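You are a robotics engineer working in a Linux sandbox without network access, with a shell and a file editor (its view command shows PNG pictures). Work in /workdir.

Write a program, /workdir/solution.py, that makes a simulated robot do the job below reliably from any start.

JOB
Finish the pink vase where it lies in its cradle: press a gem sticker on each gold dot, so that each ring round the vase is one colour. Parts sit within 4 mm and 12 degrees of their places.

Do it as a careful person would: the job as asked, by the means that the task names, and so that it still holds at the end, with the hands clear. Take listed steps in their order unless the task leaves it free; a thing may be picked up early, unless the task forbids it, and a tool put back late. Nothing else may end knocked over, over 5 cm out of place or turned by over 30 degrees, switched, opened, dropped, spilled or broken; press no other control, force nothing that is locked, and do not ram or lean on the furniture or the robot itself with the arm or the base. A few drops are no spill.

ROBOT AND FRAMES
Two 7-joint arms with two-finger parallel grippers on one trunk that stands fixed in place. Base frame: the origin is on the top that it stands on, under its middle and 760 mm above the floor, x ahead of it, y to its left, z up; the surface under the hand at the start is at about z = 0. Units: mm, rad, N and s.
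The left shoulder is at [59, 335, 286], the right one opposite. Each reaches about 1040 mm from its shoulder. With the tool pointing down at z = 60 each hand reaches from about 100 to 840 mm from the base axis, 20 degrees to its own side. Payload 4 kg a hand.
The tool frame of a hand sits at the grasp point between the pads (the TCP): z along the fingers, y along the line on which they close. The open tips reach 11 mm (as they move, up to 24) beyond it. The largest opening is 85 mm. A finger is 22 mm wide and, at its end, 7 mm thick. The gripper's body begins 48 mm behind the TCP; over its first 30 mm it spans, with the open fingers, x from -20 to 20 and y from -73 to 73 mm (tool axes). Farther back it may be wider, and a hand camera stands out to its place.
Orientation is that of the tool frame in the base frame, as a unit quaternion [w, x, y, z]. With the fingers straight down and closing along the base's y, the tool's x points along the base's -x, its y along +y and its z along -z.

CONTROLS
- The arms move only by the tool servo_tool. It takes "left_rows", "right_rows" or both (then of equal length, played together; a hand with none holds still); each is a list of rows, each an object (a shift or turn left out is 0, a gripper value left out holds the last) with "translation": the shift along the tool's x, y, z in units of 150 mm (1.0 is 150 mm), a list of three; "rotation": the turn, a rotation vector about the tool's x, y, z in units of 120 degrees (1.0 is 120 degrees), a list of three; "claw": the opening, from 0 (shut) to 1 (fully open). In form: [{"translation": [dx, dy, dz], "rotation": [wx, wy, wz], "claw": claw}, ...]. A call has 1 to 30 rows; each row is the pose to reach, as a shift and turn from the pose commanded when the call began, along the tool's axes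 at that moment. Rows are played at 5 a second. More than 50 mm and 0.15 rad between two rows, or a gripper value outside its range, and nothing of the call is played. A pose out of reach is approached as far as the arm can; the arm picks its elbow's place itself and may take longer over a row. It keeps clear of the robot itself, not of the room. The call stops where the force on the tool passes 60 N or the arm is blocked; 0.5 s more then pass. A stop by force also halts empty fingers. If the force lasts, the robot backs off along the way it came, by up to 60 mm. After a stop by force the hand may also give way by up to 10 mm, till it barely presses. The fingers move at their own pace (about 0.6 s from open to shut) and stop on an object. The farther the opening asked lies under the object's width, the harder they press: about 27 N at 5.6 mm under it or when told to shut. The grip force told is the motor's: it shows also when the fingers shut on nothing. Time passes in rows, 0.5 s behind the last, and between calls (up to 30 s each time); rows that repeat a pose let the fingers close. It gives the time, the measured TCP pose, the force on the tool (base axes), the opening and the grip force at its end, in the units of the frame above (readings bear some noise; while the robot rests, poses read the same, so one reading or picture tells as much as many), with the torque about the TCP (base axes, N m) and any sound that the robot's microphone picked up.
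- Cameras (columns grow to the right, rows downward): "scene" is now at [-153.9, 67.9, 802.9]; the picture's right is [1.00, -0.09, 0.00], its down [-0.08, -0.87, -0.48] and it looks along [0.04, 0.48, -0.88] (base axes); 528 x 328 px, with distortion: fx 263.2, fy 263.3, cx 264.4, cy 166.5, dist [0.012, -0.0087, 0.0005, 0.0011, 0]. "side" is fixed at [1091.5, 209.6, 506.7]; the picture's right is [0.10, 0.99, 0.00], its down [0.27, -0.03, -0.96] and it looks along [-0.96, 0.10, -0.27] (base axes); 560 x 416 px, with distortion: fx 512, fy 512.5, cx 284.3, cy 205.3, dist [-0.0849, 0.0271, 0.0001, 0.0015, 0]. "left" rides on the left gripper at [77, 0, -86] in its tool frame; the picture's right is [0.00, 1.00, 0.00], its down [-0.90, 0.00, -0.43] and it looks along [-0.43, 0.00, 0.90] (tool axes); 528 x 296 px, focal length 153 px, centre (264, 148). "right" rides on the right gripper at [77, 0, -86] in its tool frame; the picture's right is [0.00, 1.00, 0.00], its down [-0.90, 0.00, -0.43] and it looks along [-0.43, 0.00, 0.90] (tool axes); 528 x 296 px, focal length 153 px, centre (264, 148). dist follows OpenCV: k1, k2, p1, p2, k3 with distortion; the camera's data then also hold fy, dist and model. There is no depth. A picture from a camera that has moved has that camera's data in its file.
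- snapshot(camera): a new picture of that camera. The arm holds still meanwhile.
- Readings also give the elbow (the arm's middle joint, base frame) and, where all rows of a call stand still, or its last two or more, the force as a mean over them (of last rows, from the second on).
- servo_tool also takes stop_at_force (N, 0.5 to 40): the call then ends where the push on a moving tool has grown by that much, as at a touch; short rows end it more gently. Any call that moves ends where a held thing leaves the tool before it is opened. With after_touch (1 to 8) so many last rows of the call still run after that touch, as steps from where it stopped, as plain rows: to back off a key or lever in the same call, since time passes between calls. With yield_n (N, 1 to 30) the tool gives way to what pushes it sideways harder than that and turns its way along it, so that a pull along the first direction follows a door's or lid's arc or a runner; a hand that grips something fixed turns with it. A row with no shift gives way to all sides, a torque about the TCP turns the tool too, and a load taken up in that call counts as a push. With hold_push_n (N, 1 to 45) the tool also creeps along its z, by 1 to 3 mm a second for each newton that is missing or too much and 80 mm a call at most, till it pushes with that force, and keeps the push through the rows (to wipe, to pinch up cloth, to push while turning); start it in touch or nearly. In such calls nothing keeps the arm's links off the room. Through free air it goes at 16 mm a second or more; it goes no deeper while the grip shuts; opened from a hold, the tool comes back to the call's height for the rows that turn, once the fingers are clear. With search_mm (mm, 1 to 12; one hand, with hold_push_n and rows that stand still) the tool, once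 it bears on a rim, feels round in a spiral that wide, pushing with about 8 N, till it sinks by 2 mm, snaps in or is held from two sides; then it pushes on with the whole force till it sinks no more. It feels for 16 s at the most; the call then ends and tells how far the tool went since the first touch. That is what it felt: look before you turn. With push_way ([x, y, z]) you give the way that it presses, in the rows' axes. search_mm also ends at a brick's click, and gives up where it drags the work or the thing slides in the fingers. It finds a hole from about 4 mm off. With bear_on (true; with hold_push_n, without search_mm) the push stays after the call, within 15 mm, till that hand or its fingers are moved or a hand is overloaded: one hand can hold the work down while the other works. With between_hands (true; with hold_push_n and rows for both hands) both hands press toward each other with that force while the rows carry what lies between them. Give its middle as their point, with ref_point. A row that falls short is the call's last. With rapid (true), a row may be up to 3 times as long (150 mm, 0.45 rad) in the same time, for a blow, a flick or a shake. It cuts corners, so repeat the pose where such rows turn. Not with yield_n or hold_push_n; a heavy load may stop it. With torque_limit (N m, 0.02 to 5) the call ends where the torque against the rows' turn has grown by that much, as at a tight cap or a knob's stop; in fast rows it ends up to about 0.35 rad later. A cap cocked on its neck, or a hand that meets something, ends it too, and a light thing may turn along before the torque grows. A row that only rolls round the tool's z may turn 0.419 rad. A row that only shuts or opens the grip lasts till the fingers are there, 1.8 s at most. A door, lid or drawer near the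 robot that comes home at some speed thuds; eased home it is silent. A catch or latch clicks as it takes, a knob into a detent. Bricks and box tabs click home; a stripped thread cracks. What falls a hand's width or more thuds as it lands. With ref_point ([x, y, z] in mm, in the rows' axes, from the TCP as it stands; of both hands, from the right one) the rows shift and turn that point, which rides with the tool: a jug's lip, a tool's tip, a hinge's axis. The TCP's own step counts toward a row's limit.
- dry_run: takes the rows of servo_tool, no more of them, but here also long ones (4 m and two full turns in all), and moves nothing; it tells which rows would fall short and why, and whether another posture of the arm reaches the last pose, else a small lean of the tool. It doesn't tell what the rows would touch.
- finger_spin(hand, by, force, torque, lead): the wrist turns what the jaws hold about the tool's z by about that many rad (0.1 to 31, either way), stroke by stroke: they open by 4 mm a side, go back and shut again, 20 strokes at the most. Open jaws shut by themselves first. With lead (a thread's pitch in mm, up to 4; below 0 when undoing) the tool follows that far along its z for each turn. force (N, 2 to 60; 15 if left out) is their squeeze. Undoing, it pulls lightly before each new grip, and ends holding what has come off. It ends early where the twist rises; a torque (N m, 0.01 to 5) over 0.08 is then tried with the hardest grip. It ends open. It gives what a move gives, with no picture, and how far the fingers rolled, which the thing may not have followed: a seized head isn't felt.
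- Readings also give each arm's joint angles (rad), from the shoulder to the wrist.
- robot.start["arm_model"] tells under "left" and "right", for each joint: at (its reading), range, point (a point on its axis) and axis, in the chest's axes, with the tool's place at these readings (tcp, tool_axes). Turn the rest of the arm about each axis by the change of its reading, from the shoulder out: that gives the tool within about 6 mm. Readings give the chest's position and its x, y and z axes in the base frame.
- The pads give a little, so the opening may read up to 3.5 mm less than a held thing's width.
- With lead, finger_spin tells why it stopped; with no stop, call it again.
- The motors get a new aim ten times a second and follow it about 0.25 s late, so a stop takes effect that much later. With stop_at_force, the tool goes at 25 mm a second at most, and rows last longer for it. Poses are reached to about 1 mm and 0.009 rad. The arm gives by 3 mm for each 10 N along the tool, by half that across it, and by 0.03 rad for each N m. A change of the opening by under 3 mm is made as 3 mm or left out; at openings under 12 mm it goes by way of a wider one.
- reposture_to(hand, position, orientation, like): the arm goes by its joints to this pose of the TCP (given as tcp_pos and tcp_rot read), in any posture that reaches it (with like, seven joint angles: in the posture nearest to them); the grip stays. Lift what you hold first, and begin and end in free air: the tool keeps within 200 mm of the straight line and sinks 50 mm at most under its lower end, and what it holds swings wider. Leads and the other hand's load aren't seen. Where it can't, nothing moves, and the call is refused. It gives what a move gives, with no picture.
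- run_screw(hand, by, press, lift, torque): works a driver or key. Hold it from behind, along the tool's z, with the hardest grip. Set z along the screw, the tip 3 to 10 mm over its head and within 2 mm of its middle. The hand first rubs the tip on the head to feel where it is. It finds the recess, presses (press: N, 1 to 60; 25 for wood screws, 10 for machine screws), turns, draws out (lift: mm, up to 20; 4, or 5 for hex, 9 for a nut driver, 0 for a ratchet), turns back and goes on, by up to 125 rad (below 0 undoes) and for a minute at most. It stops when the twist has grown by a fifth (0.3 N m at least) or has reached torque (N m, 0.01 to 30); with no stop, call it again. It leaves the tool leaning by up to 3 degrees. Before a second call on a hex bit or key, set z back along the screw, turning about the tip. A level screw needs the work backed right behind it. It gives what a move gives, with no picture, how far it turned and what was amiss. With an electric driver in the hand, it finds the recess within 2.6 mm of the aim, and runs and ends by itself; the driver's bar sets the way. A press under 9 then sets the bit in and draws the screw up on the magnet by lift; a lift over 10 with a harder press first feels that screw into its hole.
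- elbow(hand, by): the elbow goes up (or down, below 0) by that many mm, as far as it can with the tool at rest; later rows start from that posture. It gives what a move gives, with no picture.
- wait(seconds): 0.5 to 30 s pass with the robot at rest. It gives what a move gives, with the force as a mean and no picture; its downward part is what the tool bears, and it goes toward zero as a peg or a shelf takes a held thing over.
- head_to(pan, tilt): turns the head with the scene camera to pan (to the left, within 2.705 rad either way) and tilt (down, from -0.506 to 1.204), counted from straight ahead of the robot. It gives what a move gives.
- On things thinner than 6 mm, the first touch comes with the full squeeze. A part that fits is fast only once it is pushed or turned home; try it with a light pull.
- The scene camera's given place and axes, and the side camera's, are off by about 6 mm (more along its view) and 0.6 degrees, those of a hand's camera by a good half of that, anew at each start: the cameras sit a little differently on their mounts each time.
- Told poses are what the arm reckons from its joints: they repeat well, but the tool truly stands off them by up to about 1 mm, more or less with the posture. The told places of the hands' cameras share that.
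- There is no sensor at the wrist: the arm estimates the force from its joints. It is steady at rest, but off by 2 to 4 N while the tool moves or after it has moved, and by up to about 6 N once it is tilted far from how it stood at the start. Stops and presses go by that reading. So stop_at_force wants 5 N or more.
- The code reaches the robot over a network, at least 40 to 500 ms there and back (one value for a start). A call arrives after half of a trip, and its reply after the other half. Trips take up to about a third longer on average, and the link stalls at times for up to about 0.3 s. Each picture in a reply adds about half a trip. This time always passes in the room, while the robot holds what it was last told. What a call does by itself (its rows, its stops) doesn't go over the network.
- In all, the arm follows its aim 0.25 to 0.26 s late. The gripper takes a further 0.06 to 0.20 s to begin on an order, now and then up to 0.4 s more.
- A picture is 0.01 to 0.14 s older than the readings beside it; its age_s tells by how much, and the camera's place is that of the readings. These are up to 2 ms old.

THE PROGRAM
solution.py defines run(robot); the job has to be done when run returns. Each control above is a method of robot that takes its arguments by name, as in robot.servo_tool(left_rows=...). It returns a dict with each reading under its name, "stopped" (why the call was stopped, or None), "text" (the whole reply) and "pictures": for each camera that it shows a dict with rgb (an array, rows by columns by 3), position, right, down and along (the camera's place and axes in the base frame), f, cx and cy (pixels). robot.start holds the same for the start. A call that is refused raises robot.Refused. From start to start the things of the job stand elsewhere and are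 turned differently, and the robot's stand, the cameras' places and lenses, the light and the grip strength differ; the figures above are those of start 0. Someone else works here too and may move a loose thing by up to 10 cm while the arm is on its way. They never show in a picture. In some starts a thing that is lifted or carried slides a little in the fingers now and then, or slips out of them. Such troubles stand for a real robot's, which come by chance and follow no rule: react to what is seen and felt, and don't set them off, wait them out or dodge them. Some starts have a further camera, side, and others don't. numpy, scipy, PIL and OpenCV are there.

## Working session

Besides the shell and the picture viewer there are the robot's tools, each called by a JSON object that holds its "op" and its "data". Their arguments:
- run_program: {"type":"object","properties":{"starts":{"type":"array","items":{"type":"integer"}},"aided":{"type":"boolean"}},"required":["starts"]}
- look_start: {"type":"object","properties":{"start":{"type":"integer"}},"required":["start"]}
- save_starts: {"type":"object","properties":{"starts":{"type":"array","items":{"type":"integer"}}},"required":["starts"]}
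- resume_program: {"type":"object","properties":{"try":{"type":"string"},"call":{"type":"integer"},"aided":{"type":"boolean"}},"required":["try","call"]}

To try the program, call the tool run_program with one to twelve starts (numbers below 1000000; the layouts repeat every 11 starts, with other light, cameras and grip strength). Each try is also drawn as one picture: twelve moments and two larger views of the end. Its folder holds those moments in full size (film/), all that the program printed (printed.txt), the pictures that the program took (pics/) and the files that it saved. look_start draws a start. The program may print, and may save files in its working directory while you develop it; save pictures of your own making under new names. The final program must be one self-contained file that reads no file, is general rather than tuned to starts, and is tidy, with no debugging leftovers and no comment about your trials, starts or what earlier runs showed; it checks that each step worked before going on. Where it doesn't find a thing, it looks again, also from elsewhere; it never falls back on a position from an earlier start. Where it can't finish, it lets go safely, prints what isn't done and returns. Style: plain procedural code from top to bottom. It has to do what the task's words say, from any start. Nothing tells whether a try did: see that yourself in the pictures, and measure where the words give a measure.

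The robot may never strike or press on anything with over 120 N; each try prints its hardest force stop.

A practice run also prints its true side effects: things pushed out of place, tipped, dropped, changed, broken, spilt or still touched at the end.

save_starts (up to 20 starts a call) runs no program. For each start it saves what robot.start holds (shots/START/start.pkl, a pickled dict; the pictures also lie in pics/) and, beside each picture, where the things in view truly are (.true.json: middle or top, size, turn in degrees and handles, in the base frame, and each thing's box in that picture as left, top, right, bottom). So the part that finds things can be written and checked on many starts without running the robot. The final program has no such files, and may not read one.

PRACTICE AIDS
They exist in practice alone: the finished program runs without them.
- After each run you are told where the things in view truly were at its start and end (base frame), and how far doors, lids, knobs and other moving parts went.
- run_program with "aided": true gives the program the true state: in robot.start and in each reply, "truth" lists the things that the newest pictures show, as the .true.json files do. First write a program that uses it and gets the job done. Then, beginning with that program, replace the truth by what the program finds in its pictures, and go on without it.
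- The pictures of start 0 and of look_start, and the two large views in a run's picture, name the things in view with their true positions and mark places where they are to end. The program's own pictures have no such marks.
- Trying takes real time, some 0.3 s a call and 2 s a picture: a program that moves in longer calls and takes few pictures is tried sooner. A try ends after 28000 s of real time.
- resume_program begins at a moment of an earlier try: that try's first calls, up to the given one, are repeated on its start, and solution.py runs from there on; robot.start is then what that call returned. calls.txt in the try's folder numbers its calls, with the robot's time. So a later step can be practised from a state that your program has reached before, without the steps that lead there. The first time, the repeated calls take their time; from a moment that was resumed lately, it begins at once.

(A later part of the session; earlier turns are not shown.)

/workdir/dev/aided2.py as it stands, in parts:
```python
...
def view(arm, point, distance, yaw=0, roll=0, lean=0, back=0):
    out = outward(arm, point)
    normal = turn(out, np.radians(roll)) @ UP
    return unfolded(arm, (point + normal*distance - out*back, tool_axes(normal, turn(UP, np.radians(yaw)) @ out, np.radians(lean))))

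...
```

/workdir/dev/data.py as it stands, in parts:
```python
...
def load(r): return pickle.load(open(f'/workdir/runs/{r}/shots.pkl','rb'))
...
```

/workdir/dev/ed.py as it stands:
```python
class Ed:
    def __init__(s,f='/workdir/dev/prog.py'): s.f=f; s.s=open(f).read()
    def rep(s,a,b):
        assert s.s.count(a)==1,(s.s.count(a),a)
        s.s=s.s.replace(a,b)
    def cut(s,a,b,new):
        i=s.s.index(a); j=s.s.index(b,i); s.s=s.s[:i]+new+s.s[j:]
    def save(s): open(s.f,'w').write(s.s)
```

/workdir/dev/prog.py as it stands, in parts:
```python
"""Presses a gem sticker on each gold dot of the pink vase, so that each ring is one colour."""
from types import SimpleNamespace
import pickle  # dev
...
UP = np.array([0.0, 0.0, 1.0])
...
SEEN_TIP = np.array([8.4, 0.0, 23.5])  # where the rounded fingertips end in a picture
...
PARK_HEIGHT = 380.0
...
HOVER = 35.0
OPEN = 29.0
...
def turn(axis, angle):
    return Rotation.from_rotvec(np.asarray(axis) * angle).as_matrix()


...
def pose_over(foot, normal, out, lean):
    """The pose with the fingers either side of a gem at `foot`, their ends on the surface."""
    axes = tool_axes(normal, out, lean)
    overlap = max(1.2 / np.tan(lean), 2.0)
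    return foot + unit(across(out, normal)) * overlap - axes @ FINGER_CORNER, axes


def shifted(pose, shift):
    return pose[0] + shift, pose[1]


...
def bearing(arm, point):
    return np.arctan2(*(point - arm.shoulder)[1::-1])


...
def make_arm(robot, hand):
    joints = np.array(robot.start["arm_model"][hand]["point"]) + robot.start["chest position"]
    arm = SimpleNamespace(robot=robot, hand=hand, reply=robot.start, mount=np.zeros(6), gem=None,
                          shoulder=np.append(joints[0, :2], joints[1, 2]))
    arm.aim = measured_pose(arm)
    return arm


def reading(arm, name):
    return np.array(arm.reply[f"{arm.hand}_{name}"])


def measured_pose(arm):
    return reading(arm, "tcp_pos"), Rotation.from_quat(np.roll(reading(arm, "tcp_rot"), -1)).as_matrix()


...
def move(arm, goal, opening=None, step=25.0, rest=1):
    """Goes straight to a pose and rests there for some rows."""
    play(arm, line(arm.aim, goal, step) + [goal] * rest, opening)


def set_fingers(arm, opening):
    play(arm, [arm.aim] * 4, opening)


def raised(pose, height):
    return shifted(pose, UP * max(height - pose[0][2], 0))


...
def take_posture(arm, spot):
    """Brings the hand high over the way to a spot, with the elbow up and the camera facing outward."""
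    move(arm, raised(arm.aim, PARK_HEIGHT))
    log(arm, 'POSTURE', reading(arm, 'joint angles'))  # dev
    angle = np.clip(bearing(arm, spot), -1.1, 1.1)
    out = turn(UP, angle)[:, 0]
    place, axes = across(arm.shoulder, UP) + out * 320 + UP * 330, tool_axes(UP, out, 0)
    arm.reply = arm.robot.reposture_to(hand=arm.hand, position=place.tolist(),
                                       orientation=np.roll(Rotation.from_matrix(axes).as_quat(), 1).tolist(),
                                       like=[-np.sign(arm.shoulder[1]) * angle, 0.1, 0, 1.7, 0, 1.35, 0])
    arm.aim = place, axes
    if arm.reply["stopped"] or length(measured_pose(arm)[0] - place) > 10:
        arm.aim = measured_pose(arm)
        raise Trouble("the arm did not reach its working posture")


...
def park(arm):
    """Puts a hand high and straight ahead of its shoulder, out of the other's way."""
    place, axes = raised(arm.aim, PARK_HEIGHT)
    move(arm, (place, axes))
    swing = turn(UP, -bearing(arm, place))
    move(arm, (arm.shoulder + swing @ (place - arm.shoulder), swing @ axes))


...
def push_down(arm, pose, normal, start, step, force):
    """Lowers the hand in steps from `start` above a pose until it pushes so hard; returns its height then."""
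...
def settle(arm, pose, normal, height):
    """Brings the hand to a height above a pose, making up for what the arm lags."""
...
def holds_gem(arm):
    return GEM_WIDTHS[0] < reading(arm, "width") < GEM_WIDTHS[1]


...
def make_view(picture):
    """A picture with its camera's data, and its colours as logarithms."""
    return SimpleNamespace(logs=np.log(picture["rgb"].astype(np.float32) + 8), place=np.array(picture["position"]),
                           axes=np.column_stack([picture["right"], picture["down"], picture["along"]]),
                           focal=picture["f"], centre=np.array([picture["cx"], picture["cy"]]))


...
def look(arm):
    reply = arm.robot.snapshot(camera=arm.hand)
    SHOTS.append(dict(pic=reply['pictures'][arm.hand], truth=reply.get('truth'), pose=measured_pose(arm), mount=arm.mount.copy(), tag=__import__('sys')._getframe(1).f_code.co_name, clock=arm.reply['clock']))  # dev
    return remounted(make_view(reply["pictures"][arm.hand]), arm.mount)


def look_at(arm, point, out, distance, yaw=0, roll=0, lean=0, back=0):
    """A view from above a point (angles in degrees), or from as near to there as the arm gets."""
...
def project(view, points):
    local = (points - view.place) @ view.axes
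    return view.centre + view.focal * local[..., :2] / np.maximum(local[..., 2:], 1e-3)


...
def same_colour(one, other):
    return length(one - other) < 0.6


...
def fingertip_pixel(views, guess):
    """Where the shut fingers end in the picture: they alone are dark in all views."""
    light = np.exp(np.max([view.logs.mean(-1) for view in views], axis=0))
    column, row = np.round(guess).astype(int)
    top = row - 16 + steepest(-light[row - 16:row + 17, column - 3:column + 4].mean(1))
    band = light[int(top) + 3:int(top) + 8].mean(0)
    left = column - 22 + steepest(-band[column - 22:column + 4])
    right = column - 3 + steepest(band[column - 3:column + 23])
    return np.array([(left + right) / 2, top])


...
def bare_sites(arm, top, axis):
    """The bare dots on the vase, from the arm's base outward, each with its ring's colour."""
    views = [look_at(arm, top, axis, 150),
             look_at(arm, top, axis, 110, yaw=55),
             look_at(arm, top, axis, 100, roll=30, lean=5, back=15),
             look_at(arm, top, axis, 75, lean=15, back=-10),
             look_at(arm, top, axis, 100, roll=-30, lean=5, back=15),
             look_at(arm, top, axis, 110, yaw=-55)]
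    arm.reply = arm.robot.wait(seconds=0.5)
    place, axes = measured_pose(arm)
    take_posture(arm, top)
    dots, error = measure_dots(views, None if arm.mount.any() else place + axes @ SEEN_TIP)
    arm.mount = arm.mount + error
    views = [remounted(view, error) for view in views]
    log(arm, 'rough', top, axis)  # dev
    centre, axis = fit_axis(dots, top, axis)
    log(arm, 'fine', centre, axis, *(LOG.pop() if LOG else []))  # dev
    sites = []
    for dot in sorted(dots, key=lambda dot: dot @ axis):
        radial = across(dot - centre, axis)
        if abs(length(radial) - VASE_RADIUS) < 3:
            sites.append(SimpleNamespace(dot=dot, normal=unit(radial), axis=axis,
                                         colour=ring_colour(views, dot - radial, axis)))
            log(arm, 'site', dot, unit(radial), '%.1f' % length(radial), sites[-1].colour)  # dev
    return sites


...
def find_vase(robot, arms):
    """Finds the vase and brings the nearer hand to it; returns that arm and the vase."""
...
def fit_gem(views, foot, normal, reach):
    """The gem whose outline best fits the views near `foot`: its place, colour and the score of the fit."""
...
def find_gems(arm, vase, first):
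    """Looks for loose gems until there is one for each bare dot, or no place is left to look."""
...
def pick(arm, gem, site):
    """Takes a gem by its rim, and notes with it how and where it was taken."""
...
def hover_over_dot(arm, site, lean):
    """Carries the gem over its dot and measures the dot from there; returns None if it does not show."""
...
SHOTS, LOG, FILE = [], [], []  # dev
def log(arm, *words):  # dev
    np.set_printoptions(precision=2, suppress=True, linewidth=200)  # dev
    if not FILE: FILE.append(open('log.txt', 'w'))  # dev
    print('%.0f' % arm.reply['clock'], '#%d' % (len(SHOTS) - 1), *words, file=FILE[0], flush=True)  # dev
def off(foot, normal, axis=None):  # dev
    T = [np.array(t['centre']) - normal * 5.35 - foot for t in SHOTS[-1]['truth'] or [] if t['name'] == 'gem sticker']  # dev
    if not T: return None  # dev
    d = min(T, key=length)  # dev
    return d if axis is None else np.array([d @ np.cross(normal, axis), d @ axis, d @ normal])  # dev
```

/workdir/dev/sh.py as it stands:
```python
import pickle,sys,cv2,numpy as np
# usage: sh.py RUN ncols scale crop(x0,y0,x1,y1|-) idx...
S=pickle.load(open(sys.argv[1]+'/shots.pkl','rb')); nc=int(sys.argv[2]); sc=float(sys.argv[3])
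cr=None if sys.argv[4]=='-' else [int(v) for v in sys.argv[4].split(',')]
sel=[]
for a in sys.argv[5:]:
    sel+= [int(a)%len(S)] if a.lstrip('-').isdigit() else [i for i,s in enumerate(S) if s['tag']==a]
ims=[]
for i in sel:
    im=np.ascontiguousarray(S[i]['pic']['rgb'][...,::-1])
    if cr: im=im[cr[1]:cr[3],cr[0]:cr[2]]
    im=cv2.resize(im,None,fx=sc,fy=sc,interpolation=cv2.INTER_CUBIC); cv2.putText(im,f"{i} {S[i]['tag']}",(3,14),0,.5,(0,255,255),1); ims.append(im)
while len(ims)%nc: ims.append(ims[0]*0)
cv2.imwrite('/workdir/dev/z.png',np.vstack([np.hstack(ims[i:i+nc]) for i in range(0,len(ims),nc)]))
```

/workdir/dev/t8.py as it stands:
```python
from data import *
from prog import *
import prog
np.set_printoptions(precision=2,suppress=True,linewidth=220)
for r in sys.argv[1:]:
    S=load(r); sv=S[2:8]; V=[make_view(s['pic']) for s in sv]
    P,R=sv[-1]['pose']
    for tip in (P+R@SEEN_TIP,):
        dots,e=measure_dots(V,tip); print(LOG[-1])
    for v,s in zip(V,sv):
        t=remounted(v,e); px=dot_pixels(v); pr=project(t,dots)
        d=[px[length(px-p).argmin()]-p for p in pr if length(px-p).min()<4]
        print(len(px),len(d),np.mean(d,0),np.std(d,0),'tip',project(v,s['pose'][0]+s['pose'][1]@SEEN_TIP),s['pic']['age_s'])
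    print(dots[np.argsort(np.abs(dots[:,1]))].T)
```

```bash
cd /workdir/dev; python sh.py ../runs/029_start104 3 1.3 100,0,428,200 2 3 4 5 6 7; cp z.png z1.png;  python sh.py ../runs/029_start108 3 1.3 100,0,428,200 2 3 4 5 6 7; python - <<'E'
import cv2,numpy as np
cv2.imwrite('z.png',np.vstack([cv2.imread('z1.png'),cv2.imread('z.png')]))
E
python t8.py 029_start108 029_start104; grep -E "travel|TEXT" ../runs/029_start108/log.txt | head -10; cat data.py
```

```text
('BA', 11, [6, 6, 6, 5, 6, 6, 5, 6, 5, 5, 5], 'rms 0.06', array([-2.86,  0.68, -1.09]), array([-0.05,  0.48, -0.02]), array([265.23, 164.28]), 'sway 2.6')
10 10 [-0.12 -0.1 ] [0.05 0.04] tip [263.32 164.93] 0.105
11 11 [-0.89  1.41] [0.11 0.22] tip [264.11 164.43] 0.086
11 11 [-0.38  0.48] [0.09 0.13] tip [264.1  165.01] 0.098
10 10 [-0.53  0.14] [0.14 0.07] tip [263.42 164.47] 0.095
9 9 [-0.98 -0.23] [0.14 0.17] tip [263.13 164.74] 0.086
10 10 [-1.46 -1.26] [0.17 0.16] tip [263.13 165.36] 0.091
[[   1.11    0.93    0.75    0.52   32.93    0.31   32.66    0.17   32.49   -0.04   32.31]
 [-433.68 -457.33 -480.97 -504.43 -504.81 -528.13 -528.44 -551.77 -552.07 -575.51 -575.68]
 [ 103.61  103.5   103.49  103.11  103.22  103.08  103.11  103.13  103.04  103.24  102.85]]
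('BA', 10, [6, 6, 6, 6, 6, 6, 6, 6, 6, 6], 'rms 0.06', array([-2.95,  1.87, -0.84]), array([-0.42,  0.  ,  0.13]), array([267.9 , 161.69]), 'sway 0.3')
10 10 [ 0.04 -0.05] [0.05 0.05] tip [264.22 165.34] 0.051
11 10 [-0.13  0.13] [0.06 0.05] tip [264.07 165.47] 0.042
10 10 [-0.13 -0.01] [0.09 0.06] tip [264.6  165.24] 0.027
10 10 [0.05 0.03] [0.11 0.05] tip [264.46 165.13] 0.044
10 10 [-0.09  0.09] [0.04 0.07] tip [263.78 164.94] 0.024
11 10 [-0.15 -0.19] [0.05 0.06] tip [264.4  165.13] 0.036
[[  -0.57   -0.36   -0.37   31.75   31.79   -0.46   31.83   -0.41   31.78   -0.34]
 [-457.98 -481.42 -504.97 -505.02 -528.41 -528.44 -551.94 -552.   -575.43 -575.52]
 [ 103.75  103.65  103.55  103.91  103.79  103.39  103.72  103.63  103.67  103.65]]
20 #-1 travel miss 0.6 [  20. -499.  296.] [-1.2 -0.4  0.4  2.2  0.1  1.3 -0.3]
22 #0 travel miss 0.6 [  14. -520.  256.] [-1.2 -0.3  0.5  2.2  0.1  1.2 -0.2]
24 #1 travel miss 0.4 [  16. -500.  256.] [-1.2 -0.3  0.5  2.3  0.2  1.2 -0. ]
27 #2 travel miss 0.5 [  16. -500.  216.] [-0.9 -0.3  0.7  2.4  0.2  1.   0.8]
30 #3 travel miss 0.9 [ -34. -485.  193.] [-1.6  0.5  1.3  2.2 -0.5  1.4  1.6]
34 #4 travel miss 0.6 [  16. -510.  181.] [-0.9  0.1  1.   2.3 -0.   1.   0.3]
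38 #5 travel miss 0.2 [  66. -485.  193.] [-0.3  0.1  0.6  2.4  0.3  1.1 -0.9]
41 #6 travel miss 0.7 [  16. -500.  216.] [-0.6 -0.4  0.8  2.4  0.4  1.1 -1.3]
53 #7 travel miss 0.4 [  87. -739.  150.] [-1.3  0.4  0.2  1.9 -0.1  0.8  1. ]
56 #8 travel miss 0.6 [  86. -714.  165.] [-1.2  0.4  0.5  1.9 -0.2  0.9  0.2]
import pickle,numpy as np,cv2,sys,glob
sys.path.insert(0,'/workdir/dev'); import cam
def load(r): return pickle.load(open(f'/workdir/runs/{r}/shots.pkl','rb'))
def nearest(s,P):
    T=[np.array(t['centre']) for t in s['truth'] if t['name']=='gem sticker']
    return min(T,key=lambda c:np.linalg.norm(c-P)) if T else None
def is_white(s):
    u=cam.proj(s['pic'],nearest(s,s['gem'])+[0,0,3])[0].astype(int); c=s['pic']['rgb'][u[1]-5:u[1]+6,u[0]-6:u[0]+7].reshape(-1,3)+4.
    return np.percentile(np.abs(np.log(c[:,[0,2]]/c[:,1:2])).max(1),70)<0.33
```

View /workdir/dev/z.png

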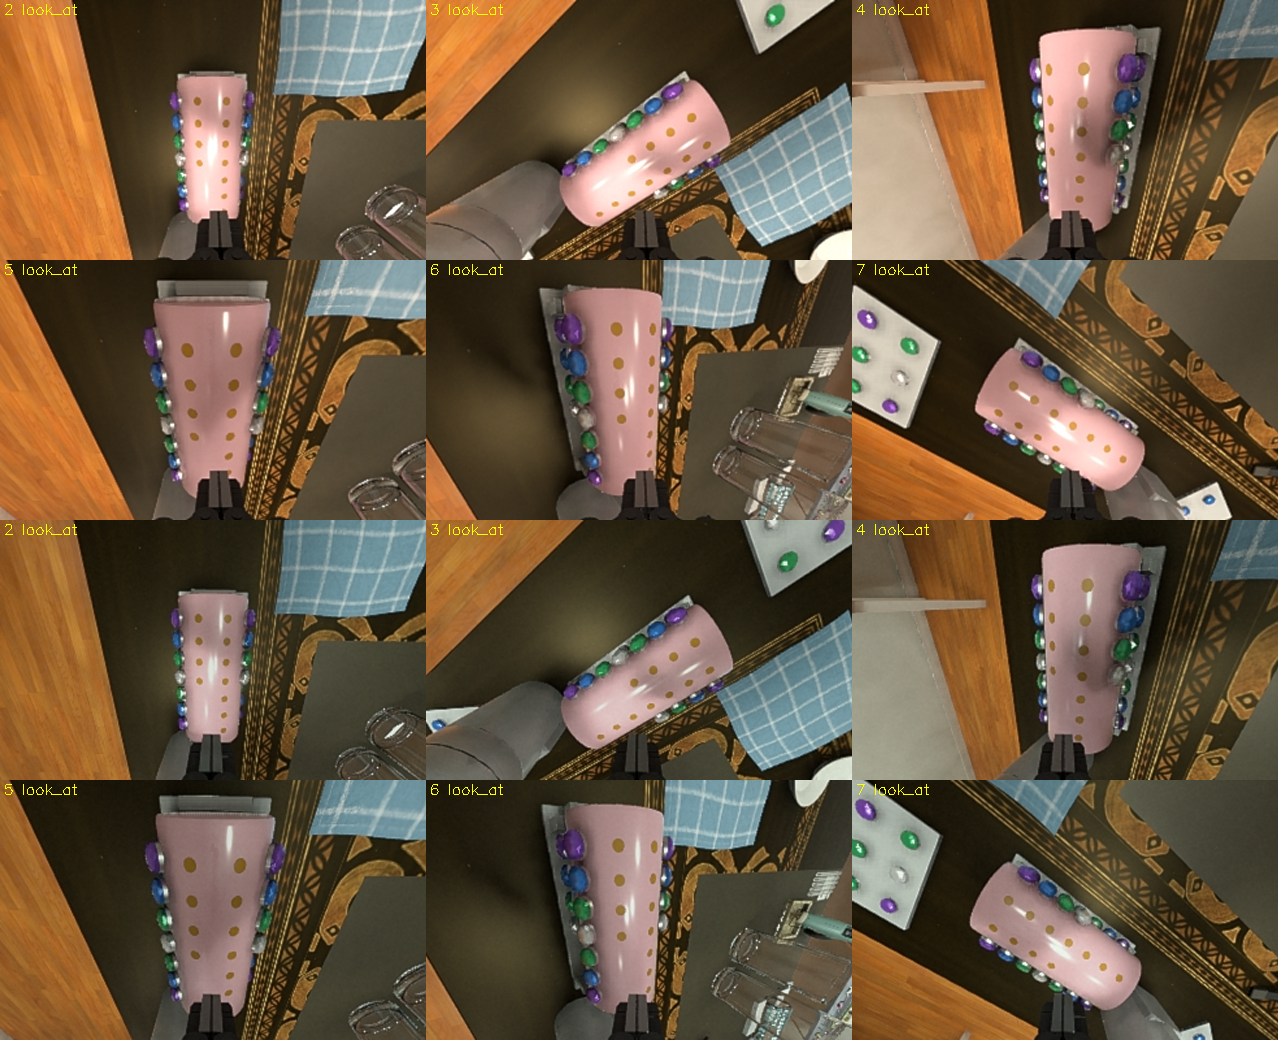

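```bash
cd /workdir/dev; cat > t12.py <<'E'
from data import *
from prog import *
ims=[]
for r in sys.argv[1:]:
    S=load(r); sv=[s for s in S if s['tag']=='look_at']; sv=S[2:8]; V=[make_view(s['pic']) for s in sv]
    P,R=sv[-1]['pose']; g=project(V[-1],P+R@SEEN_TIP); t=fingertip_pixel(V,g)
    light = np.exp(np.max([view.logs.mean(-1) for view in V], axis=0))
    im=np.clip(light[145:190,234:294]*1.3,0,255).astype(np.uint8); im=cv2.cvtColor(cv2.resize(im,None,fx=5,fy=5,interpolation=cv2.INTER_NEAREST),cv2.COLOR_GRAY2BGR)
    cv2.circle(im,tuple(np.round((t-[234,145]+.5)*5).astype(int)),3,(0,0,255),-1); cv2.putText(im,r[-8:],(3,14),0,.5,(0,255,255),1); ims.append(im); print(r,t.round(2))
while len(ims)%4: ims.append(ims[0]*0)
cv2.imwrite('z.png',np.vstack([np.hstack(ims[i:i+4]) for i in range(0,len(ims),4)]))
E
python t12.py 029_start{100,101,102,103,104,105,106,108,109,110,111} 026_start8
```

```text
029_start100 [264.47 167.83]
029_start101 [260.78 161.71]
029_start102 [259.12 165.8 ]
029_start103 [264.45 165.34]
029_start104 [267.9  161.69]
029_start105 [264.5  164.78]
029_start106 [263.01 162.18]
029_start108 [265.23 164.28]
029_start109 [268.94 167.61]
029_start110 [261.91 163.5 ]
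029_start111 [264.78 166.45]
026_start8 [260.48 164.79]
```

View /workdir/dev/z.png

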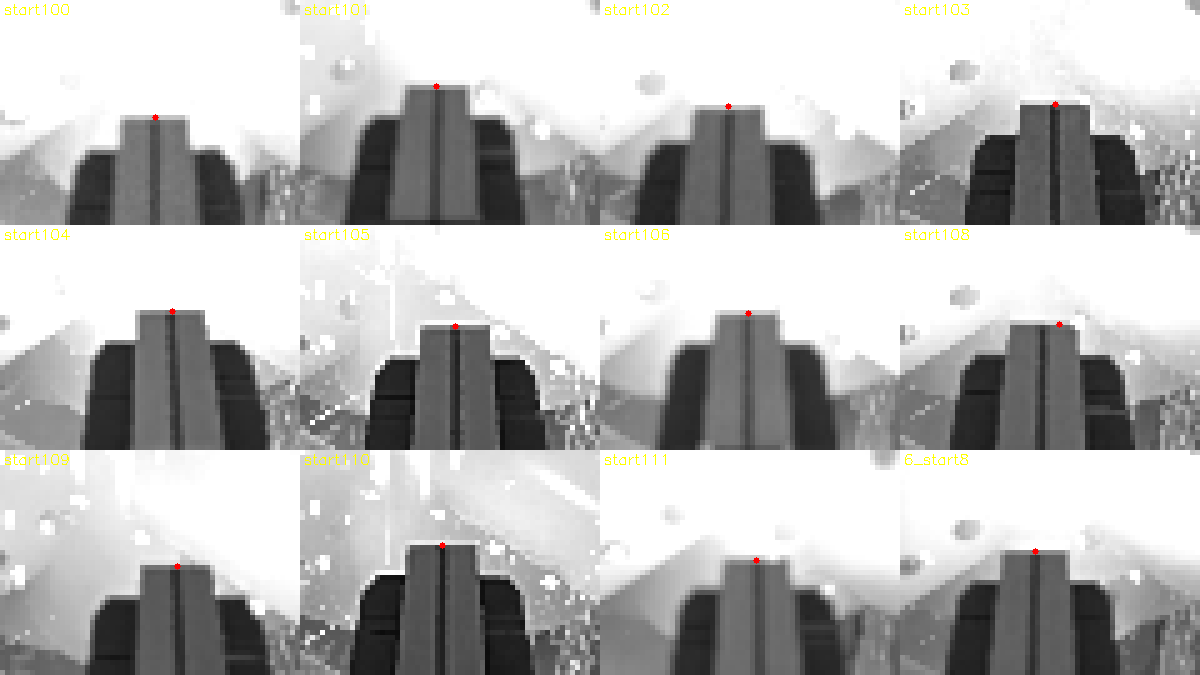

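```bash
cd /workdir/dev; cat > t13.py <<'E'
import re,glob,sys,numpy as np
T=[]
for f in sorted(glob.glob('../runs/%s_*/log.txt'%sys.argv[1])):
    for l in open(f):
        if 'TRIAL' not in l: continue
        b=[np.array(x.split(),float) for x in re.findall(r'\[([^\]]*)\]',l)]
        if len(b)<3: continue
        g=re.search(r' g ([\d.]+)',l); s=re.search(r'sunk (-?[\d.]+)',l)
        T.append(dict(run=f[-11:-8],kind=l.split()[3],ok=abs(b[2][0])<2.5,dF=b[0],dP=b[1],g=float(g[1]) if g else 27,sunk=float(s[1]) if s else np.nan,true=b[2]))
def rate(name,L): print(name,'%d/%d'%(sum(t['ok'] for t in L),len(L)),end=' | ')
for k in sorted({t['kind'] for t in T}):
    L=[t for t in T if t['kind']==k]; rate(k,L)
    for lo,hi in((-9,1),(1,2),(2,2.8),(2.8,3.6),(3.6,5),(5,20)): rate(f'F{lo}-{hi}',[t for t in L if lo<=t['dF'][2]<hi])
    rate('still',[t for t in L if t['dP'][2]>-.3]); rate('sinks',[t for t in L if t['dP'][2]<=-.3]); print()
for r in sorted({t['run'] for t in T}): rate(r,[t for t in T if t['run']==r and t['kind'] in 'AB'])
E
python t13.py 029
```

```text
A 15/24 | F-9-1 0/0 | F1-2 2/2 | F2-2.8 8/10 | F2.8-3.6 3/6 | F3.6-5 2/3 | F5-20 0/3 | still 1/8 | sinks 14/16 | 
B 46/75 | F-9-1 0/1 | F1-2 6/6 | F2-2.8 24/36 | F2.8-3.6 16/21 | F3.6-5 0/4 | F5-20 0/7 | still 8/28 | sinks 38/47 | 
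C 8/24 | F-9-1 0/1 | F1-2 1/2 | F2-2.8 5/8 | F2.8-3.6 1/4 | F3.6-5 1/2 | F5-20 0/7 | still 1/12 | sinks 7/12 | 
D 1/48 | F-9-1 1/44 | F1-2 0/4 | F2-2.8 0/0 | F2.8-3.6 0/0 | F3.6-5 0/0 | F5-20 0/0 | still 1/46 | sinks 0/2 | 
E 4/24 | F-9-1 0/0 | F1-2 0/0 | F2-2.8 0/0 | F2.8-3.6 0/1 | F3.6-5 2/6 | F5-20 2/17 | still 2/20 | sinks 2/4 | 
F 9/48 | F-9-1 5/38 | F1-2 0/1 | F2-2.8 0/0 | F2.8-3.6 3/7 | F3.6-5 1/2 | F5-20 0/0 | still 5/39 | sinks 4/9 | 
G 2/24 | F-9-1 0/0 | F1-2 0/0 | F2-2.8 0/0 | F2.8-3.6 0/2 | F3.6-5 2/10 | F5-20 0/12 | still 2/21 | sinks 0/3 | 
100 7/14 | 102 5/11 | 103 7/12 | 105 10/12 | 108 5/12 | 109 10/13 | 110 8/14 | 111 9/11 | 
```

```bash
cd /workdir/dev; python - <<'E'
from ed import *
e=Ed()
e.rep("band = light[int(top) + 3:int(top) + 8].mean(0)","band = light[int(top) + 2:int(top) + 5].mean(0)")
e.rep('''    views = [look_at(arm, top, axis, 150),
             look_at(arm, top, axis, 110, yaw=55),
             look_at(arm, top, axis, 100, roll=30, lean=5, back=15),
             look_at(arm, top, axis, 75, lean=15, back=-10),
             look_at(arm, top, axis, 100, roll=-30, lean=5, back=15),
             look_at(arm, top, axis, 110, yaw=-55)]''','''    views = [look_at(arm, top, axis, 150, back=25),
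             look_at(arm, top, axis, 110, yaw=55, back=10),
             look_at(arm, top, axis, 100, roll=30, lean=10, back=35),
             look_at(arm, top, axis, 75, lean=20, back=15),
             look_at(arm, top, axis, 100, roll=-30, lean=10, back=35),
             look_at(arm, top, axis, 110, yaw=-55, back=10)]''')
e.rep('''def set_fingers(arm, opening):''','''def approach(arm, goal):
    """Goes as near to a pose as the arm gets."""
    with suppress(Short):
        move(arm, goal)


def set_fingers(arm, opening):''')
e.rep("from types import SimpleNamespace","from contextlib import suppress\nfrom types import SimpleNamespace")
e.rep('''    move(arm, raised(arm.aim, PARK_HEIGHT))
    log(arm, 'POSTURE\'''','''    approach(arm, raised(arm.aim, PARK_HEIGHT))
    log(arm, 'POSTURE\'''')
e.rep('''    place, axes = raised(arm.aim, PARK_HEIGHT)
    move(arm, (place, axes))
    swing = turn(UP, -bearing(arm, place))
    move(arm, (arm.shoulder''','''    approach(arm, raised(arm.aim, PARK_HEIGHT))
    place, axes = arm.aim
    swing = turn(UP, -bearing(arm, place))
    approach(arm, (arm.shoulder''')
e.save()
E
python t12.py 029_start{100,101,102,103,104,105,106,108,109,110,111} 026_start8 | tr '\n' ' '
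cat > exp2.py <<'E'
import sys; sys.path.insert(0,'/workdir/dev')
import prog
from prog import *
import random
def F(arm,n): return reading(arm,'contact_force')@n
def sink(arm,normal,steps):
    place,axes=arm.aim
    sh=[(axes.T@(-normal*d)).round(1) for d,_ in steps]
    rows=[{"translation":(s/150).tolist(),"claw":w/85} for s,(_,w) in zip(sh,steps)]
    arm.reply=arm.robot.servo_tool(**{f"{arm.hand}_rows":rows})
    arm.aim=place+axes@sh[-1],axes
    if arm.reply['stopped']:
        arm.aim=measured_pose(arm); log(arm,'STOP',arm.reply['stopped']); set_fingers(arm,OPEN)
def release(arm,kind,pose,normal,height):
    w=float(reading(arm,'width')); light=0 if kind=='P' else w-0.9; o=[]
    try:
        move(arm, shifted(pose, normal*(height+1.8)))
        move(arm, shifted(pose, normal*(height+1.0)), light, rest=3); o.append('g %.1f w %.1f'%(reading(arm,'finger_force'),reading(arm,'width')))
        if kind!='N':
            h=push_down(arm, pose, normal, height+0.7, 0.3, 2.2 if kind in 'HP' else 1.2); o.append('sunk %.1f'%(height-h))
    except (Slipped,Missing): o.append('LEFT')
    f=reading(arm,'contact_force'); p=measured_pose(arm)[0]
    if 'LEFT' in o or kind=='I': set_fingers(arm, OPEN)
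    elif kind in 'HKP': sink(arm,normal,[(.5,light),(1,OPEN),(1.5,OPEN),(1.5,OPEN),(1.5,OPEN)])
    elif kind=='M': sink(arm,normal,[(.6,OPEN),(1.2,OPEN),(1.6,OPEN),(1.6,OPEN)])
    elif kind=='Q': sink(arm,normal,[(.8,light),(1.6,OPEN),(2.4,OPEN),(2.4,OPEN),(2.4,OPEN)])
    elif kind=='N': sink(arm,normal,[(.5*k,light if k<6 else OPEN) for k in range(1,9)]+[(4,OPEN)])
    R=measured_pose(arm)[1]; y=R[:,1]; x=np.cross(y,-normal)
    B=np.array([x,y,normal]); 
    return 'w0 %.1f'%w,*o,'dF',(B@(f-reading(arm,'contact_force'))).round(1),'dP',(B@(measured_pose(arm)[0]-p)).round(1)
def run(robot):
    arms = [make_arm(robot, hand) for hand in ("left", "right")]
    try:
      arm, vase = find_vase(robot, arms)
      gems = find_gems(arm, vase, []); log(arm,'FOUND',len(gems),len(vase.sites))
      for site in (vase.sites[0],vase.sites[5],vase.sites[-1]):
        gem=[g for g in gems if same_colour(g.colour,site.colour)][0]; gems=[g for g in gems if g is not gem]
        pick(arm,gem,site); dot=hover_over_dot(arm,site,gem.lean)
        normal, side = site.normal, np.cross(site.normal, site.axis)
        home = pose_over(dot, normal, site.axis, gem.lean); start=5.0; level=None
        kinds=list('HKMQNPI'*2); random.shuffle(kinds)
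        for k,kind in enumerate(kinds+list('KHKHKH')):
            height = push_down(arm, home, normal, start, 0.8, 4.0); level=height if level is None else level
            o=release(arm,kind,home,normal,height)
            miss = fit_gem([look(arm)], dot, normal, 7).foot - dot
            slid = abs((dot + miss - measured_pose(arm)[0]) @ side) > 2.5
            log(arm,'TRIAL',kind,int(not slid),'h %.1f'%(height-level),*o,'hand %.1f'%((measured_pose(arm)[0]-dot)@side*np.sign(side[2])),'ax %.1f'%(miss@site.axis),off(dot,normal,site.axis))
            if not slid and k>=len(kinds)-1: break
            grip=shifted(home,site.axis*(miss@site.axis))
            settle(arm,grip,normal,level+0.2); set_fingers(arm,0); log(arm,'regrip',reading(arm,'width'))
            if not holds_gem(arm): print('bad regrip'); return
            move(arm, shifted(grip, normal*(level+4)), step=2); start=level+2.4
        move(arm, shifted(home, normal*16), step=6); move(arm, shifted(home, normal*HOVER))
    except Trouble as t: print(t)
    finally: pickle.dump(SHOTS, open('shots.pkl', 'wb'))
E
cp exp2.py ../solution.py
```

```text
029_start100 [264.45 167.83] 029_start101 [260.77 161.71] 029_start102 [259.3 165.8] 029_start103 [264.49 165.34] 029_start104 [267.75 161.69] 029_start105 [264.53 164.78] 029_start106 [263.07 162.18] 029_start108 [262.22 164.28] 029_start109 [268.91 167.61] 029_start110 [261.85 163.5 ] 029_start111 [264.77 166.45] 026_start8 [260.48 164.79] 
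```

{"op": "run_program", "data": {"starts": [101,104,106,107,108,113,114], "aided": true}}

```text
start 101: the program ran to its end; ended at 1145 s after 886 calls; force stops 0; side effects: none; picture: runs/030_start101/film.png
truly, at the start (base frame, mm): gem sticker middle [-9.0, 710.0, 14.0], turned -88.0 degrees; gem sticker middle [79.0, 197.0, 14.0], turned -85.0 degrees; gem sticker middle [-11.0, 760.0, 14.0], turned -88.0 degrees; gem sticker middle [83.0, 147.0, 14.0], turned -85.0 degrees; gem sticker middle [85.0, 714.0, 14.0], turned -88.0 degrees; gem sticker middle [125.0, 201.0, 14.0], turned -85.0 degrees; gem sticker middle [83.0, 763.0, 14.0], turned -88.0 degrees; gem sticker middle [32.0, 193.0, 14.0], turned -85.0 degrees; gem sticker middle [36.0, 144.0, 14.0], turned -85.0 degrees; gem sticker middle [36.0, 762.0, 14.0], turned -88.0 degrees; gem sticker middle [38.0, 712.0, 14.0], turned -88.0 degrees; tall vase middle [394.0, 297.0, 113.0], turned -90.0 degrees; medium vase middle [429.0, 388.0, 96.0], turned -90.0 degrees; table tripod middle [264.0, 84.0, 67.0], turned 8.0 degrees; tripod leg middle [336.0, 94.0, 26.0], turned to -0.0 degrees (shut 0.0, open 62.0); tripod leg middle [237.0, 18.0, 26.0], turned to -0.0 degrees (shut 0.0, open 62.0)
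truly, at the end (base frame, mm): gem sticker middle [103.0, 574.0, 107.0], turned -104.0 degrees; gem sticker middle [103.0, 458.0, 107.0], turned 75.0 degrees; gem sticker middle [102.0, 527.0, 108.0], turned -104.0 degrees; gem sticker middle [83.0, 147.0, 14.0], turned -85.0 degrees; gem sticker middle [85.0, 714.0, 14.0], turned -88.0 degrees; gem sticker middle [126.0, 201.0, 14.0], turned -85.0 degrees; gem sticker middle [84.0, 764.0, 14.0], turned -88.0 degrees; gem sticker middle [32.0, 193.0, 14.0], turned -85.0 degrees; gem sticker middle [36.0, 144.0, 14.0], turned -85.0 degrees; gem sticker middle [37.0, 762.0, 14.0], turned -88.0 degrees; gem sticker middle [38.0, 712.0, 14.0], turned -88.0 degrees; pink vase middle [84.0, 506.0, 60.0], turned -90.0 degrees; marbled cradle middle [84.0, 505.0, 22.0], turned -90.0 degrees; sticker tile middle [37.0, 737.0, 5.0], turned -88.0 degrees; polishing cloth middle [278.0, 683.0, 1.0], its own corners [[171.0, 780.0, 1.0], [179.0, 582.0, 1.0], [378.0, 590.0, 1.0], [370.0, 787.0, 1.0]], 100% lying open; medium vase middle [429.0, 388.0, 96.0], turned -90.0 degrees
truly, parts that move: tripod leg turns from 0 (shut) to 62 (open) degrees: -0 at the start, -0 to -0 on the way, -0 at the end; tripod leg turns from 0 (shut) to 62 (open) degrees: -0 at the start, -0 to -0 on the way, -0 at the end; tripod leg turns from 0 (shut) to 62 (open) degrees: -0 at the start, -0 to -0 on the way, -0 at the end; loaded glue stick slides from 0 (shut) to 95 (open) mm: 0 at the start, 0 to 0 on the way, 0 at the end; tripod leg turns from 0 (shut) to 62 (open) degrees: -0 at the start, -0 to -0 on the way, -0 at the end

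start 104: the program ran to its end; ended at 1064 s after 892 calls; force stops 0; side effects: none; picture: runs/030_start104/film.png
truly, at the start (base frame, mm): gem sticker middle [147.0, -719.0, 14.0], turned 90.0 degrees; gem sticker middle [37.0, -212.0, 14.0], turned 69.0 degrees; gem sticker middle [147.0, -769.0, 14.0], turned 90.0 degrees; gem sticker middle [55.0, -166.0, 14.0], turned 69.0 degrees; gem sticker middle [53.0, -719.0, 14.0], turned 90.0 degrees; gem sticker middle [-6.0, -196.0, 14.0], turned 69.0 degrees; gem sticker middle [53.0, -769.0, 14.0], turned 90.0 degrees; gem sticker middle [81.0, -229.0, 14.0], turned 69.0 degrees; gem sticker middle [99.0, -182.0, 14.0], turned 69.0 degrees; gem sticker middle [100.0, -769.0, 14.0], turned 90.0 degrees; gem sticker middle [100.0, -719.0, 14.0], turned 90.0 degrees
truly, at the end (base frame, mm): gem sticker middle [-2.0, -431.0, 108.0], turned 77.0 degrees; gem sticker middle [37.0, -212.0, 14.0], turned 69.0 degrees; gem sticker middle [-2.0, -526.0, 108.0], turned 76.0 degrees; gem sticker middle [55.0, -166.0, 14.0], turned 69.0 degrees; gem sticker middle [53.0, -719.0, 14.0], turned 90.0 degrees; gem sticker middle [-6.0, -196.0, 14.0], turned 69.0 degrees; gem sticker middle [34.0, -575.0, 108.0], turned 76.0 degrees; gem sticker middle [81.0, -229.0, 14.0], turned 69.0 degrees; gem sticker middle [99.0, -182.0, 14.0], turned 69.0 degrees; gem sticker middle [100.0, -769.0, 14.0], turned 90.0 degrees; gem sticker middle [100.0, -719.0, 14.0], turned 90.0 degrees; pink vase middle [16.0, -505.0, 60.0], turned 90.0 degrees; marbled cradle middle [16.0, -505.0, 22.0], turned 90.0 degrees; sticker tile middle [100.0, -744.0, 5.0], turned 90.0 degrees; polishing cloth middle [-177.0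, -683.0, 1.0], its own corners [[-71.0, -780.0, 1.0], [-79.0, -583.0, 1.0], [-277.0, -590.0, 1.0], [-269.0, -787.0, 1.0]], 100% lying open; sticker tile middle [46.0, -189.0, 5.0], turned 69.0 degrees
truly, parts that move: tripod leg turns from 0 (shut) to 62 (open) degrees: -0 at the start, -0 to -0 on the way, -0 at the end; tripod leg turns from 0 (shut) to 62 (open) degrees: -0 at the start, -0 to -0 on the way, -0 at the end; tripod leg turns from 0 (shut) to 62 (open) degrees: -0 at the start, -0 to -0 on the way, -0 at the end

start 106: the program ran to its end; ended at 1182 s after 868 calls; force stops 0; side effects: none; picture: runs/030_start106/film.png
truly, at the start (base frame, mm): gem sticker middle [29.0, 708.0, 14.0], turned -96.0 degrees; gem sticker middle [46.0, 238.0, 14.0], turned -87.0 degrees; gem sticker middle [35.0, 757.0, 14.0], turned -96.0 degrees; gem sticker middle [48.0, 188.0, 14.0], turned -87.0 degrees; gem sticker middle [123.0, 697.0, 14.0], turned -96.0 degrees; gem sticker middle [93.0, 240.0, 14.0], turned -87.0 degrees; gem sticker middle [128.0, 747.0, 14.0], turned -96.0 degrees; gem sticker middle [-1.0, 235.0, 14.0], turned -87.0 degrees; gem sticker middle [1.0, 185.0, 14.0], turned -87.0 degrees; gem sticker middle [82.0, 752.0, 14.0], turned -96.0 degrees; gem sticker middle [76.0, 703.0, 14.0], turned -96.0 degrees; table tripod middle [264.0, 84.0, 67.0], turned 8.0 degrees; tripod leg middle [336.0, 94.0, 26.0], turned to -0.0 degrees (shut 0.0, open 62.0); tripod leg middle [237.0, 18.0, 26.0], turned to -0.0 degrees (shut 0.0, open 62.0); medium vase middle [429.0, 388.0, 96.0], turned -90.0 degrees; tripod leg middle [221.0, 141.0, 26.0], turned to -0.0 degrees (shut 0.0, open 62.0)
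truly, at the end (base frame, mm): gem sticker middle [29.0, 708.0, 14.0], turned -96.0 degrees; gem sticker middle [46.0, 237.0, 14.0], turned -87.0 degrees; gem sticker middle [35.0, 757.0, 14.0], turned -96.0 degrees; gem sticker middle [49.0, 187.0, 14.0], turned -87.0 degrees; gem sticker middle [123.0, 697.0, 14.0], turned -96.0 degrees; gem sticker middle [93.0, 240.0, 14.0], turned -87.0 degrees; gem sticker middle [66.0, 574.0, 107.0], turned -76.0 degrees; gem sticker middle [104.0, 434.0, 107.0], turned 133.0 degrees; gem sticker middle [2.0, 185.0, 14.0], turned -87.0 degrees; gem sticker middle [102.0, 526.0, 108.0], turned -104.0 degrees; gem sticker middle [76.0, 703.0, 14.0], turned -96.0 degrees; pink vase middle [85.0, 505.0, 60.0], turned -90.0 degrees; marbled cradle middle [85.0, 505.0, 22.0], turned -90.0 degrees; sticker tile middle [79.0, 727.0, 5.0], turned -96.0 degrees; polishing cloth middle [278.0, 683.0, 1.0], its own corners [[171.0, 780.0, 1.0], [179.0, 582.0, 1.0], [378.0, 590.0, 1.0], [370.0, 787.0, 1.0]], 100% lying open; sticker tile middle [47.0, 212.0, 5.0], turned -87.0 degrees
truly, parts that move: tripod leg turns from 0 (shut) to 62 (open) degrees: -0 at the start, -0 to -0 on the way, -0 at the end; tripod leg turns from 0 (shut) to 62 (open) degrees: -0 at the start, -0 to -0 on the way, -0 at the end; tripod leg turns from 0 (shut) to 62 (open) degrees: -0 at the start, -0 to -0 on the way, -0 at the end; loaded glue stick slides from 0 (shut) to 95 (open) mm: 0 at the start, 0 to 0 on the way, 0 at the end; tripod leg turns from 0 (shut) to 62 (open) degrees: -0 at the start, -0 to -0 on the way, -0 at the end

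start 107: the program ran to its end; ended at 679 s after 552 calls; force stops 0; side effects: vase gem is still touched; vase gem does not stay where it was left; picture: runs/030_start107/film.png
truly, at the start (base frame, mm): gem sticker middle [101.0, -705.0, 14.0], turned 89.0 degrees; gem sticker middle [55.0, -197.0, 14.0], turned 71.0 degrees; gem sticker middle [100.0, -755.0, 14.0], turned 89.0 degrees; gem sticker middle [71.0, -150.0, 14.0], turned 71.0 degrees; gem sticker middle [7.0, -703.0, 14.0], turned 89.0 degrees; gem sticker middle [10.0, -181.0, 14.0], turned 71.0 degrees; gem sticker middle [6.0, -753.0, 14.0], turned 89.0 degrees; gem sticker middle [99.0, -212.0, 14.0], turned 71.0 degrees; gem sticker middle [115.0, -165.0, 14.0], turned 71.0 degrees; gem sticker middle [53.0, -754.0, 14.0], turned 89.0 degrees; gem sticker middle [54.0, -704.0, 14.0], turned 89.0 degrees
truly, at the end (base frame, mm): gem sticker middle [-218.0, -402.0, 6.0], turned 91.0 degrees; gem sticker middle [55.0, -197.0, 14.0], turned 71.0 degrees; gem sticker middle [104.0, -755.0, 14.0], turned 88.0 degrees; gem sticker middle [71.0, -150.0, 14.0], turned 71.0 degrees; gem sticker middle [42.0, -525.0, 104.0], turned 99.0 degrees; gem sticker middle [10.0, -181.0, 14.0], turned 71.0 degrees; gem sticker middle [10.0, -753.0, 14.0], turned 88.0 degrees; gem sticker middle [99.0, -212.0, 14.0], turned 71.0 degrees; gem sticker middle [115.0, -165.0, 14.0], turned 71.0 degrees; gem sticker middle [57.0, -754.0, 14.0], turned 88.0 degrees; gem sticker middle [58.0, -704.0, 14.0], turned 88.0 degrees; pink vase middle [14.0, -504.0, 62.0], turned 90.0 degrees; marbled cradle middle [15.0, -505.0, 22.0], turned 90.0 degrees; sticker tile middle [57.0, -729.0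, 5.0], turned 88.0 degrees; polishing cloth middle [-177.0, -683.0, 1.0], its own corners [[-71.0, -780.0, 1.0], [-79.0, -583.0, 1.0], [-277.0, -590.0, 1.0], [-269.0, -787.0, 1.0]], 100% lying open; sticker tile middle [63.0, -173.0, 5.0], turned 71.0 degrees
truly, parts that move: tripod leg turns from 0 (shut) to 62 (open) degrees: -0 at the start, -0 to -0 on the way, -0 at the end; tripod leg turns from 0 (shut) to 62 (open) degrees: -0 at the start, -0 to -0 on the way, -0 at the end; tripod leg turns from 0 (shut) to 62 (open) degrees: -0 at the start, -0 to -0 on the way, -0 at the end
bad regrip

start 108: the program ran to its end; ended at 1149 s after 983 calls; force stops 0; side effects: none; picture: runs/030_start108/film.png
truly, at the start (base frame, mm): gem sticker middle [123.0, -721.0, 14.0], turned 90.0 degrees; gem sticker middle [67.0, -196.0, 14.0], turned 61.0 degrees; gem sticker middle [123.0, -771.0, 14.0], turned 90.0 degrees; gem sticker middle [92.0, -153.0, 14.0], turned 61.0 degrees; gem sticker middle [29.0, -721.0, 14.0], turned 90.0 degrees; gem sticker middle [26.0, -173.0, 14.0], turned 61.0 degrees; gem sticker middle [29.0, -771.0, 14.0], turned 90.0 degrees; gem sticker middle [108.0, -219.0, 14.0], turned 61.0 degrees; gem sticker middle [133.0, -176.0, 14.0], turned 61.0 degrees; gem sticker middle [76.0, -771.0, 14.0], turned 90.0 degrees; gem sticker middle [76.0, -721.0, 14.0], turned 90.0 degrees
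truly, at the end (base frame, mm): gem sticker middle [-115.0, -458.0, 5.0], turned 178.0 degrees; gem sticker middle [67.0, -196.0, 14.0], turned 61.0 degrees; gem sticker middle [-1.0, -529.0, 108.0], turned 77.0 degrees; gem sticker middle [92.0, -153.0, 14.0], turned 61.0 degrees; gem sticker middle [34.0, -721.0, 14.0], turned 91.0 degrees; gem sticker middle [26.0, -173.0, 14.0], turned 61.0 degrees; gem sticker middle [1.0, -575.0, 109.0], turned 104.0 degrees; gem sticker middle [108.0, -219.0, 14.0], turned 61.0 degrees; gem sticker middle [133.0, -176.0, 14.0], turned 61.0 degrees; gem sticker middle [81.0, -770.0, 14.0], turned 91.0 degrees; gem sticker middle [81.0, -720.0, 14.0], turned 91.0 degrees; pink vase middle [16.0, -506.0, 60.0], turned 90.0 degrees; marbled cradle middle [16.0, -505.0, 22.0], turned 90.0 degrees; polishing cloth middle [-178.0, -683.0, 1.0], its own corners [[-71.0, -780.0, 1.0], [-79.0, -583.0, 1.0], [-278.0, -590.0, 1.0], [-270.0, -787.0, 1.0]], 100% lying open; sticker tile middle [81.0, -745.0, 5.0], turned 91.0 degrees; medium vase middle [-328.0, -388.0, 96.0], turned 90.0 degrees
truly, parts that move: tripod leg turns from 0 (shut) to 62 (open) degrees: -0 at the start, -0 to -0 on the way, -0 at the end; tripod leg turns from 0 (shut) to 62 (open) degrees: -0 at the start, -0 to -0 on the way, -0 at the end; tripod leg turns from 0 (shut) to 62 (open) degrees: -0 at the start, -0 to -0 on the way, -0 at the end

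start 113: the program ran to its end; ended at 239 s after 110 calls; force stops 0; side effects: vase gem is still touched; picture: runs/030_start113/film.png
truly, at the start (base frame, mm): gem sticker middle [33.0, 725.0, 14.0], turned -99.0 degrees; gem sticker middle [48.0, 189.0, 14.0], turned -53.0 degrees; gem sticker middle [41.0, 774.0, 14.0], turned -99.0 degrees; gem sticker middle [78.0, 149.0, 14.0], turned -53.0 degrees; gem sticker middle [126.0, 710.0, 14.0], turned -99.0 degrees; gem sticker middle [85.0, 217.0, 14.0], turned -53.0 degrees; gem sticker middle [134.0, 759.0, 14.0], turned -99.0 degrees; gem sticker middle [10.0, 160.0, 14.0], turned -53.0 degrees; gem sticker middle [40.0, 120.0, 14.0], turned -53.0 degrees; gem sticker middle [88.0, 767.0, 14.0], turned -99.0 degrees; gem sticker middle [80.0, 717.0, 14.0], turned -99.0 degrees; table tripod middle [264.0, 84.0, 67.0], turned 8.0 degrees; medium vase middle [429.0, 388.0, 96.0], turned -90.0 degrees; tripod leg middle [336.0, 94.0, 26.0], turned to -0.0 degrees (shut 0.0, open 62.0); tripod leg middle [237.0, 18.0, 26.0], turned to -0.0 degrees (shut 0.0, open 62.0); loaded glue stick middle [728.0, 385.0, 207.0], slid to 0.0 (shut 0.0, open 95.0)
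truly, at the end (base frame, mm): gem sticker middle [107.0, 433.0, 107.0], turned -107.0 degrees; gem sticker middle [48.0, 189.0, 14.0], turned -53.0 degrees; gem sticker middle [42.0, 774.0, 14.0], turned -99.0 degrees; gem sticker middle [78.0, 149.0, 14.0], turned -53.0 degrees; gem sticker middle [127.0, 710.0, 14.0], turned -99.0 degrees; gem sticker middle [85.0, 217.0, 14.0], turned -53.0 degrees; gem sticker middle [134.0, 759.0, 14.0], turned -99.0 degrees; gem sticker middle [10.0, 160.0, 14.0], turned -53.0 degrees; gem sticker middle [40.0, 120.0, 14.0], turned -53.0 degrees; gem sticker middle [88.0, 767.0, 14.0], turned -99.0 degrees; gem sticker middle [80.0, 717.0, 14.0], turned -99.0 degrees; pink vase middle [85.0, 505.0, 60.0], turned -90.0 degrees; marbled cradle middle [85.0, 505.0, 22.0], turned -90.0 degrees; sticker tile middle [63.0, 169.0, 5.0], turned -53.0 degrees; tall vase middle [394.0, 297.0, 113.0], turned -90.0 degrees; medium vase middle [429.0, 388.0, 96.0], turned -90.0 degrees
truly, parts that move: tripod leg turns from 0 (shut) to 62 (open) degrees: -0 at the start, -0 to -0 on the way, -0 at the end; tripod leg turns from 0 (shut) to 62 (open) degrees: -0 at the start, -0 to -0 on the way, -0 at the end; loaded glue stick slides from 0 (shut) to 95 (open) mm: 0 at the start, 0 to 0 on the way, 0 at the end; tripod leg turns from 0 (shut) to 62 (open) degrees: -0 at the start, -0 to -0 on the way, -0 at the end; tripod leg turns from 0 (shut) to 62 (open) degrees: -0 at the start, -0 to -0 on the way, -0 at the end
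bad regrip

start 114: the program ran to its end; ended at 1029 s after 846 calls; force stops 0; side effects: none; picture: runs/030_start114/film.png
truly, at the start (base frame, mm): gem sticker middle [148.0, -706.0, 14.0], turned 86.0 degrees; gem sticker middle [64.0, -212.0, 14.0], turned 96.0 degrees; gem sticker middle [144.0, -755.0, 14.0], turned 86.0 degrees; gem sticker middle [59.0, -163.0, 14.0], turned 96.0 degrees; gem sticker middle [54.0, -699.0, 14.0], turned 86.0 degrees; gem sticker middle [17.0, -217.0, 14.0], turned 96.0 degrees; gem sticker middle [50.0, -748.0, 14.0], turned 86.0 degrees; gem sticker middle [111.0, -207.0, 14.0], turned 96.0 degrees; gem sticker middle [106.0, -158.0, 14.0], turned 96.0 degrees; gem sticker middle [97.0, -752.0, 14.0], turned 86.0 degrees; gem sticker middle [101.0, -702.0, 14.0], turned 86.0 degrees
truly, at the end (base frame, mm): gem sticker middle [-2.0, -434.0, 108.0], turned 76.0 degrees; gem sticker middle [64.0, -212.0, 14.0], turned 96.0 degrees; gem sticker middle [143.0, -756.0, 14.0], turned 86.0 degrees; gem sticker middle [59.0, -163.0, 14.0], turned 96.0 degrees; gem sticker middle [53.0, -699.0, 14.0], turned 86.0 degrees; gem sticker middle [17.0, -217.0, 14.0], turned 96.0 degrees; gem sticker middle [-2.0, -575.0, 108.0], turned 79.0 degrees; gem sticker middle [111.0, -207.0, 14.0], turned 96.0 degrees; gem sticker middle [106.0, -158.0, 14.0], turned 96.0 degrees; gem sticker middle [-2.0, -527.0, 108.0], turned 76.0 degrees; gem sticker middle [100.0, -702.0, 14.0], turned 86.0 degrees; pink vase middle [16.0, -506.0, 60.0], turned 90.0 degrees; marbled cradle middle [16.0, -505.0, 22.0], turned 90.0 degrees; polishing cloth middle [-177.0, -683.0, 1.0], its own corners [[-71.0, -780.0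, 1.0], [-79.0, -583.0, 1.0], [-277.0, -590.0, 1.0], [-269.0, -787.0, 1.0]], 100% lying open; sticker tile middle [98.0, -727.0, 5.0], turned 86.0 degrees; medium vase middle [-328.0, -388.0, 96.0], turned 90.0 degrees
truly, parts that move: tripod leg turns from 0 (shut) to 62 (open) degrees: -0 at the start, -0 to -0 on the way, -0 at the end; tripod leg turns from 0 (shut) to 62 (open) degrees: -0 at the start, -0 to -0 on the way, -0 at the end; tripod leg turns from 0 (shut) to 62 (open) degrees: -0 at the start, -0 to -0 on the way, -0 at the end
```

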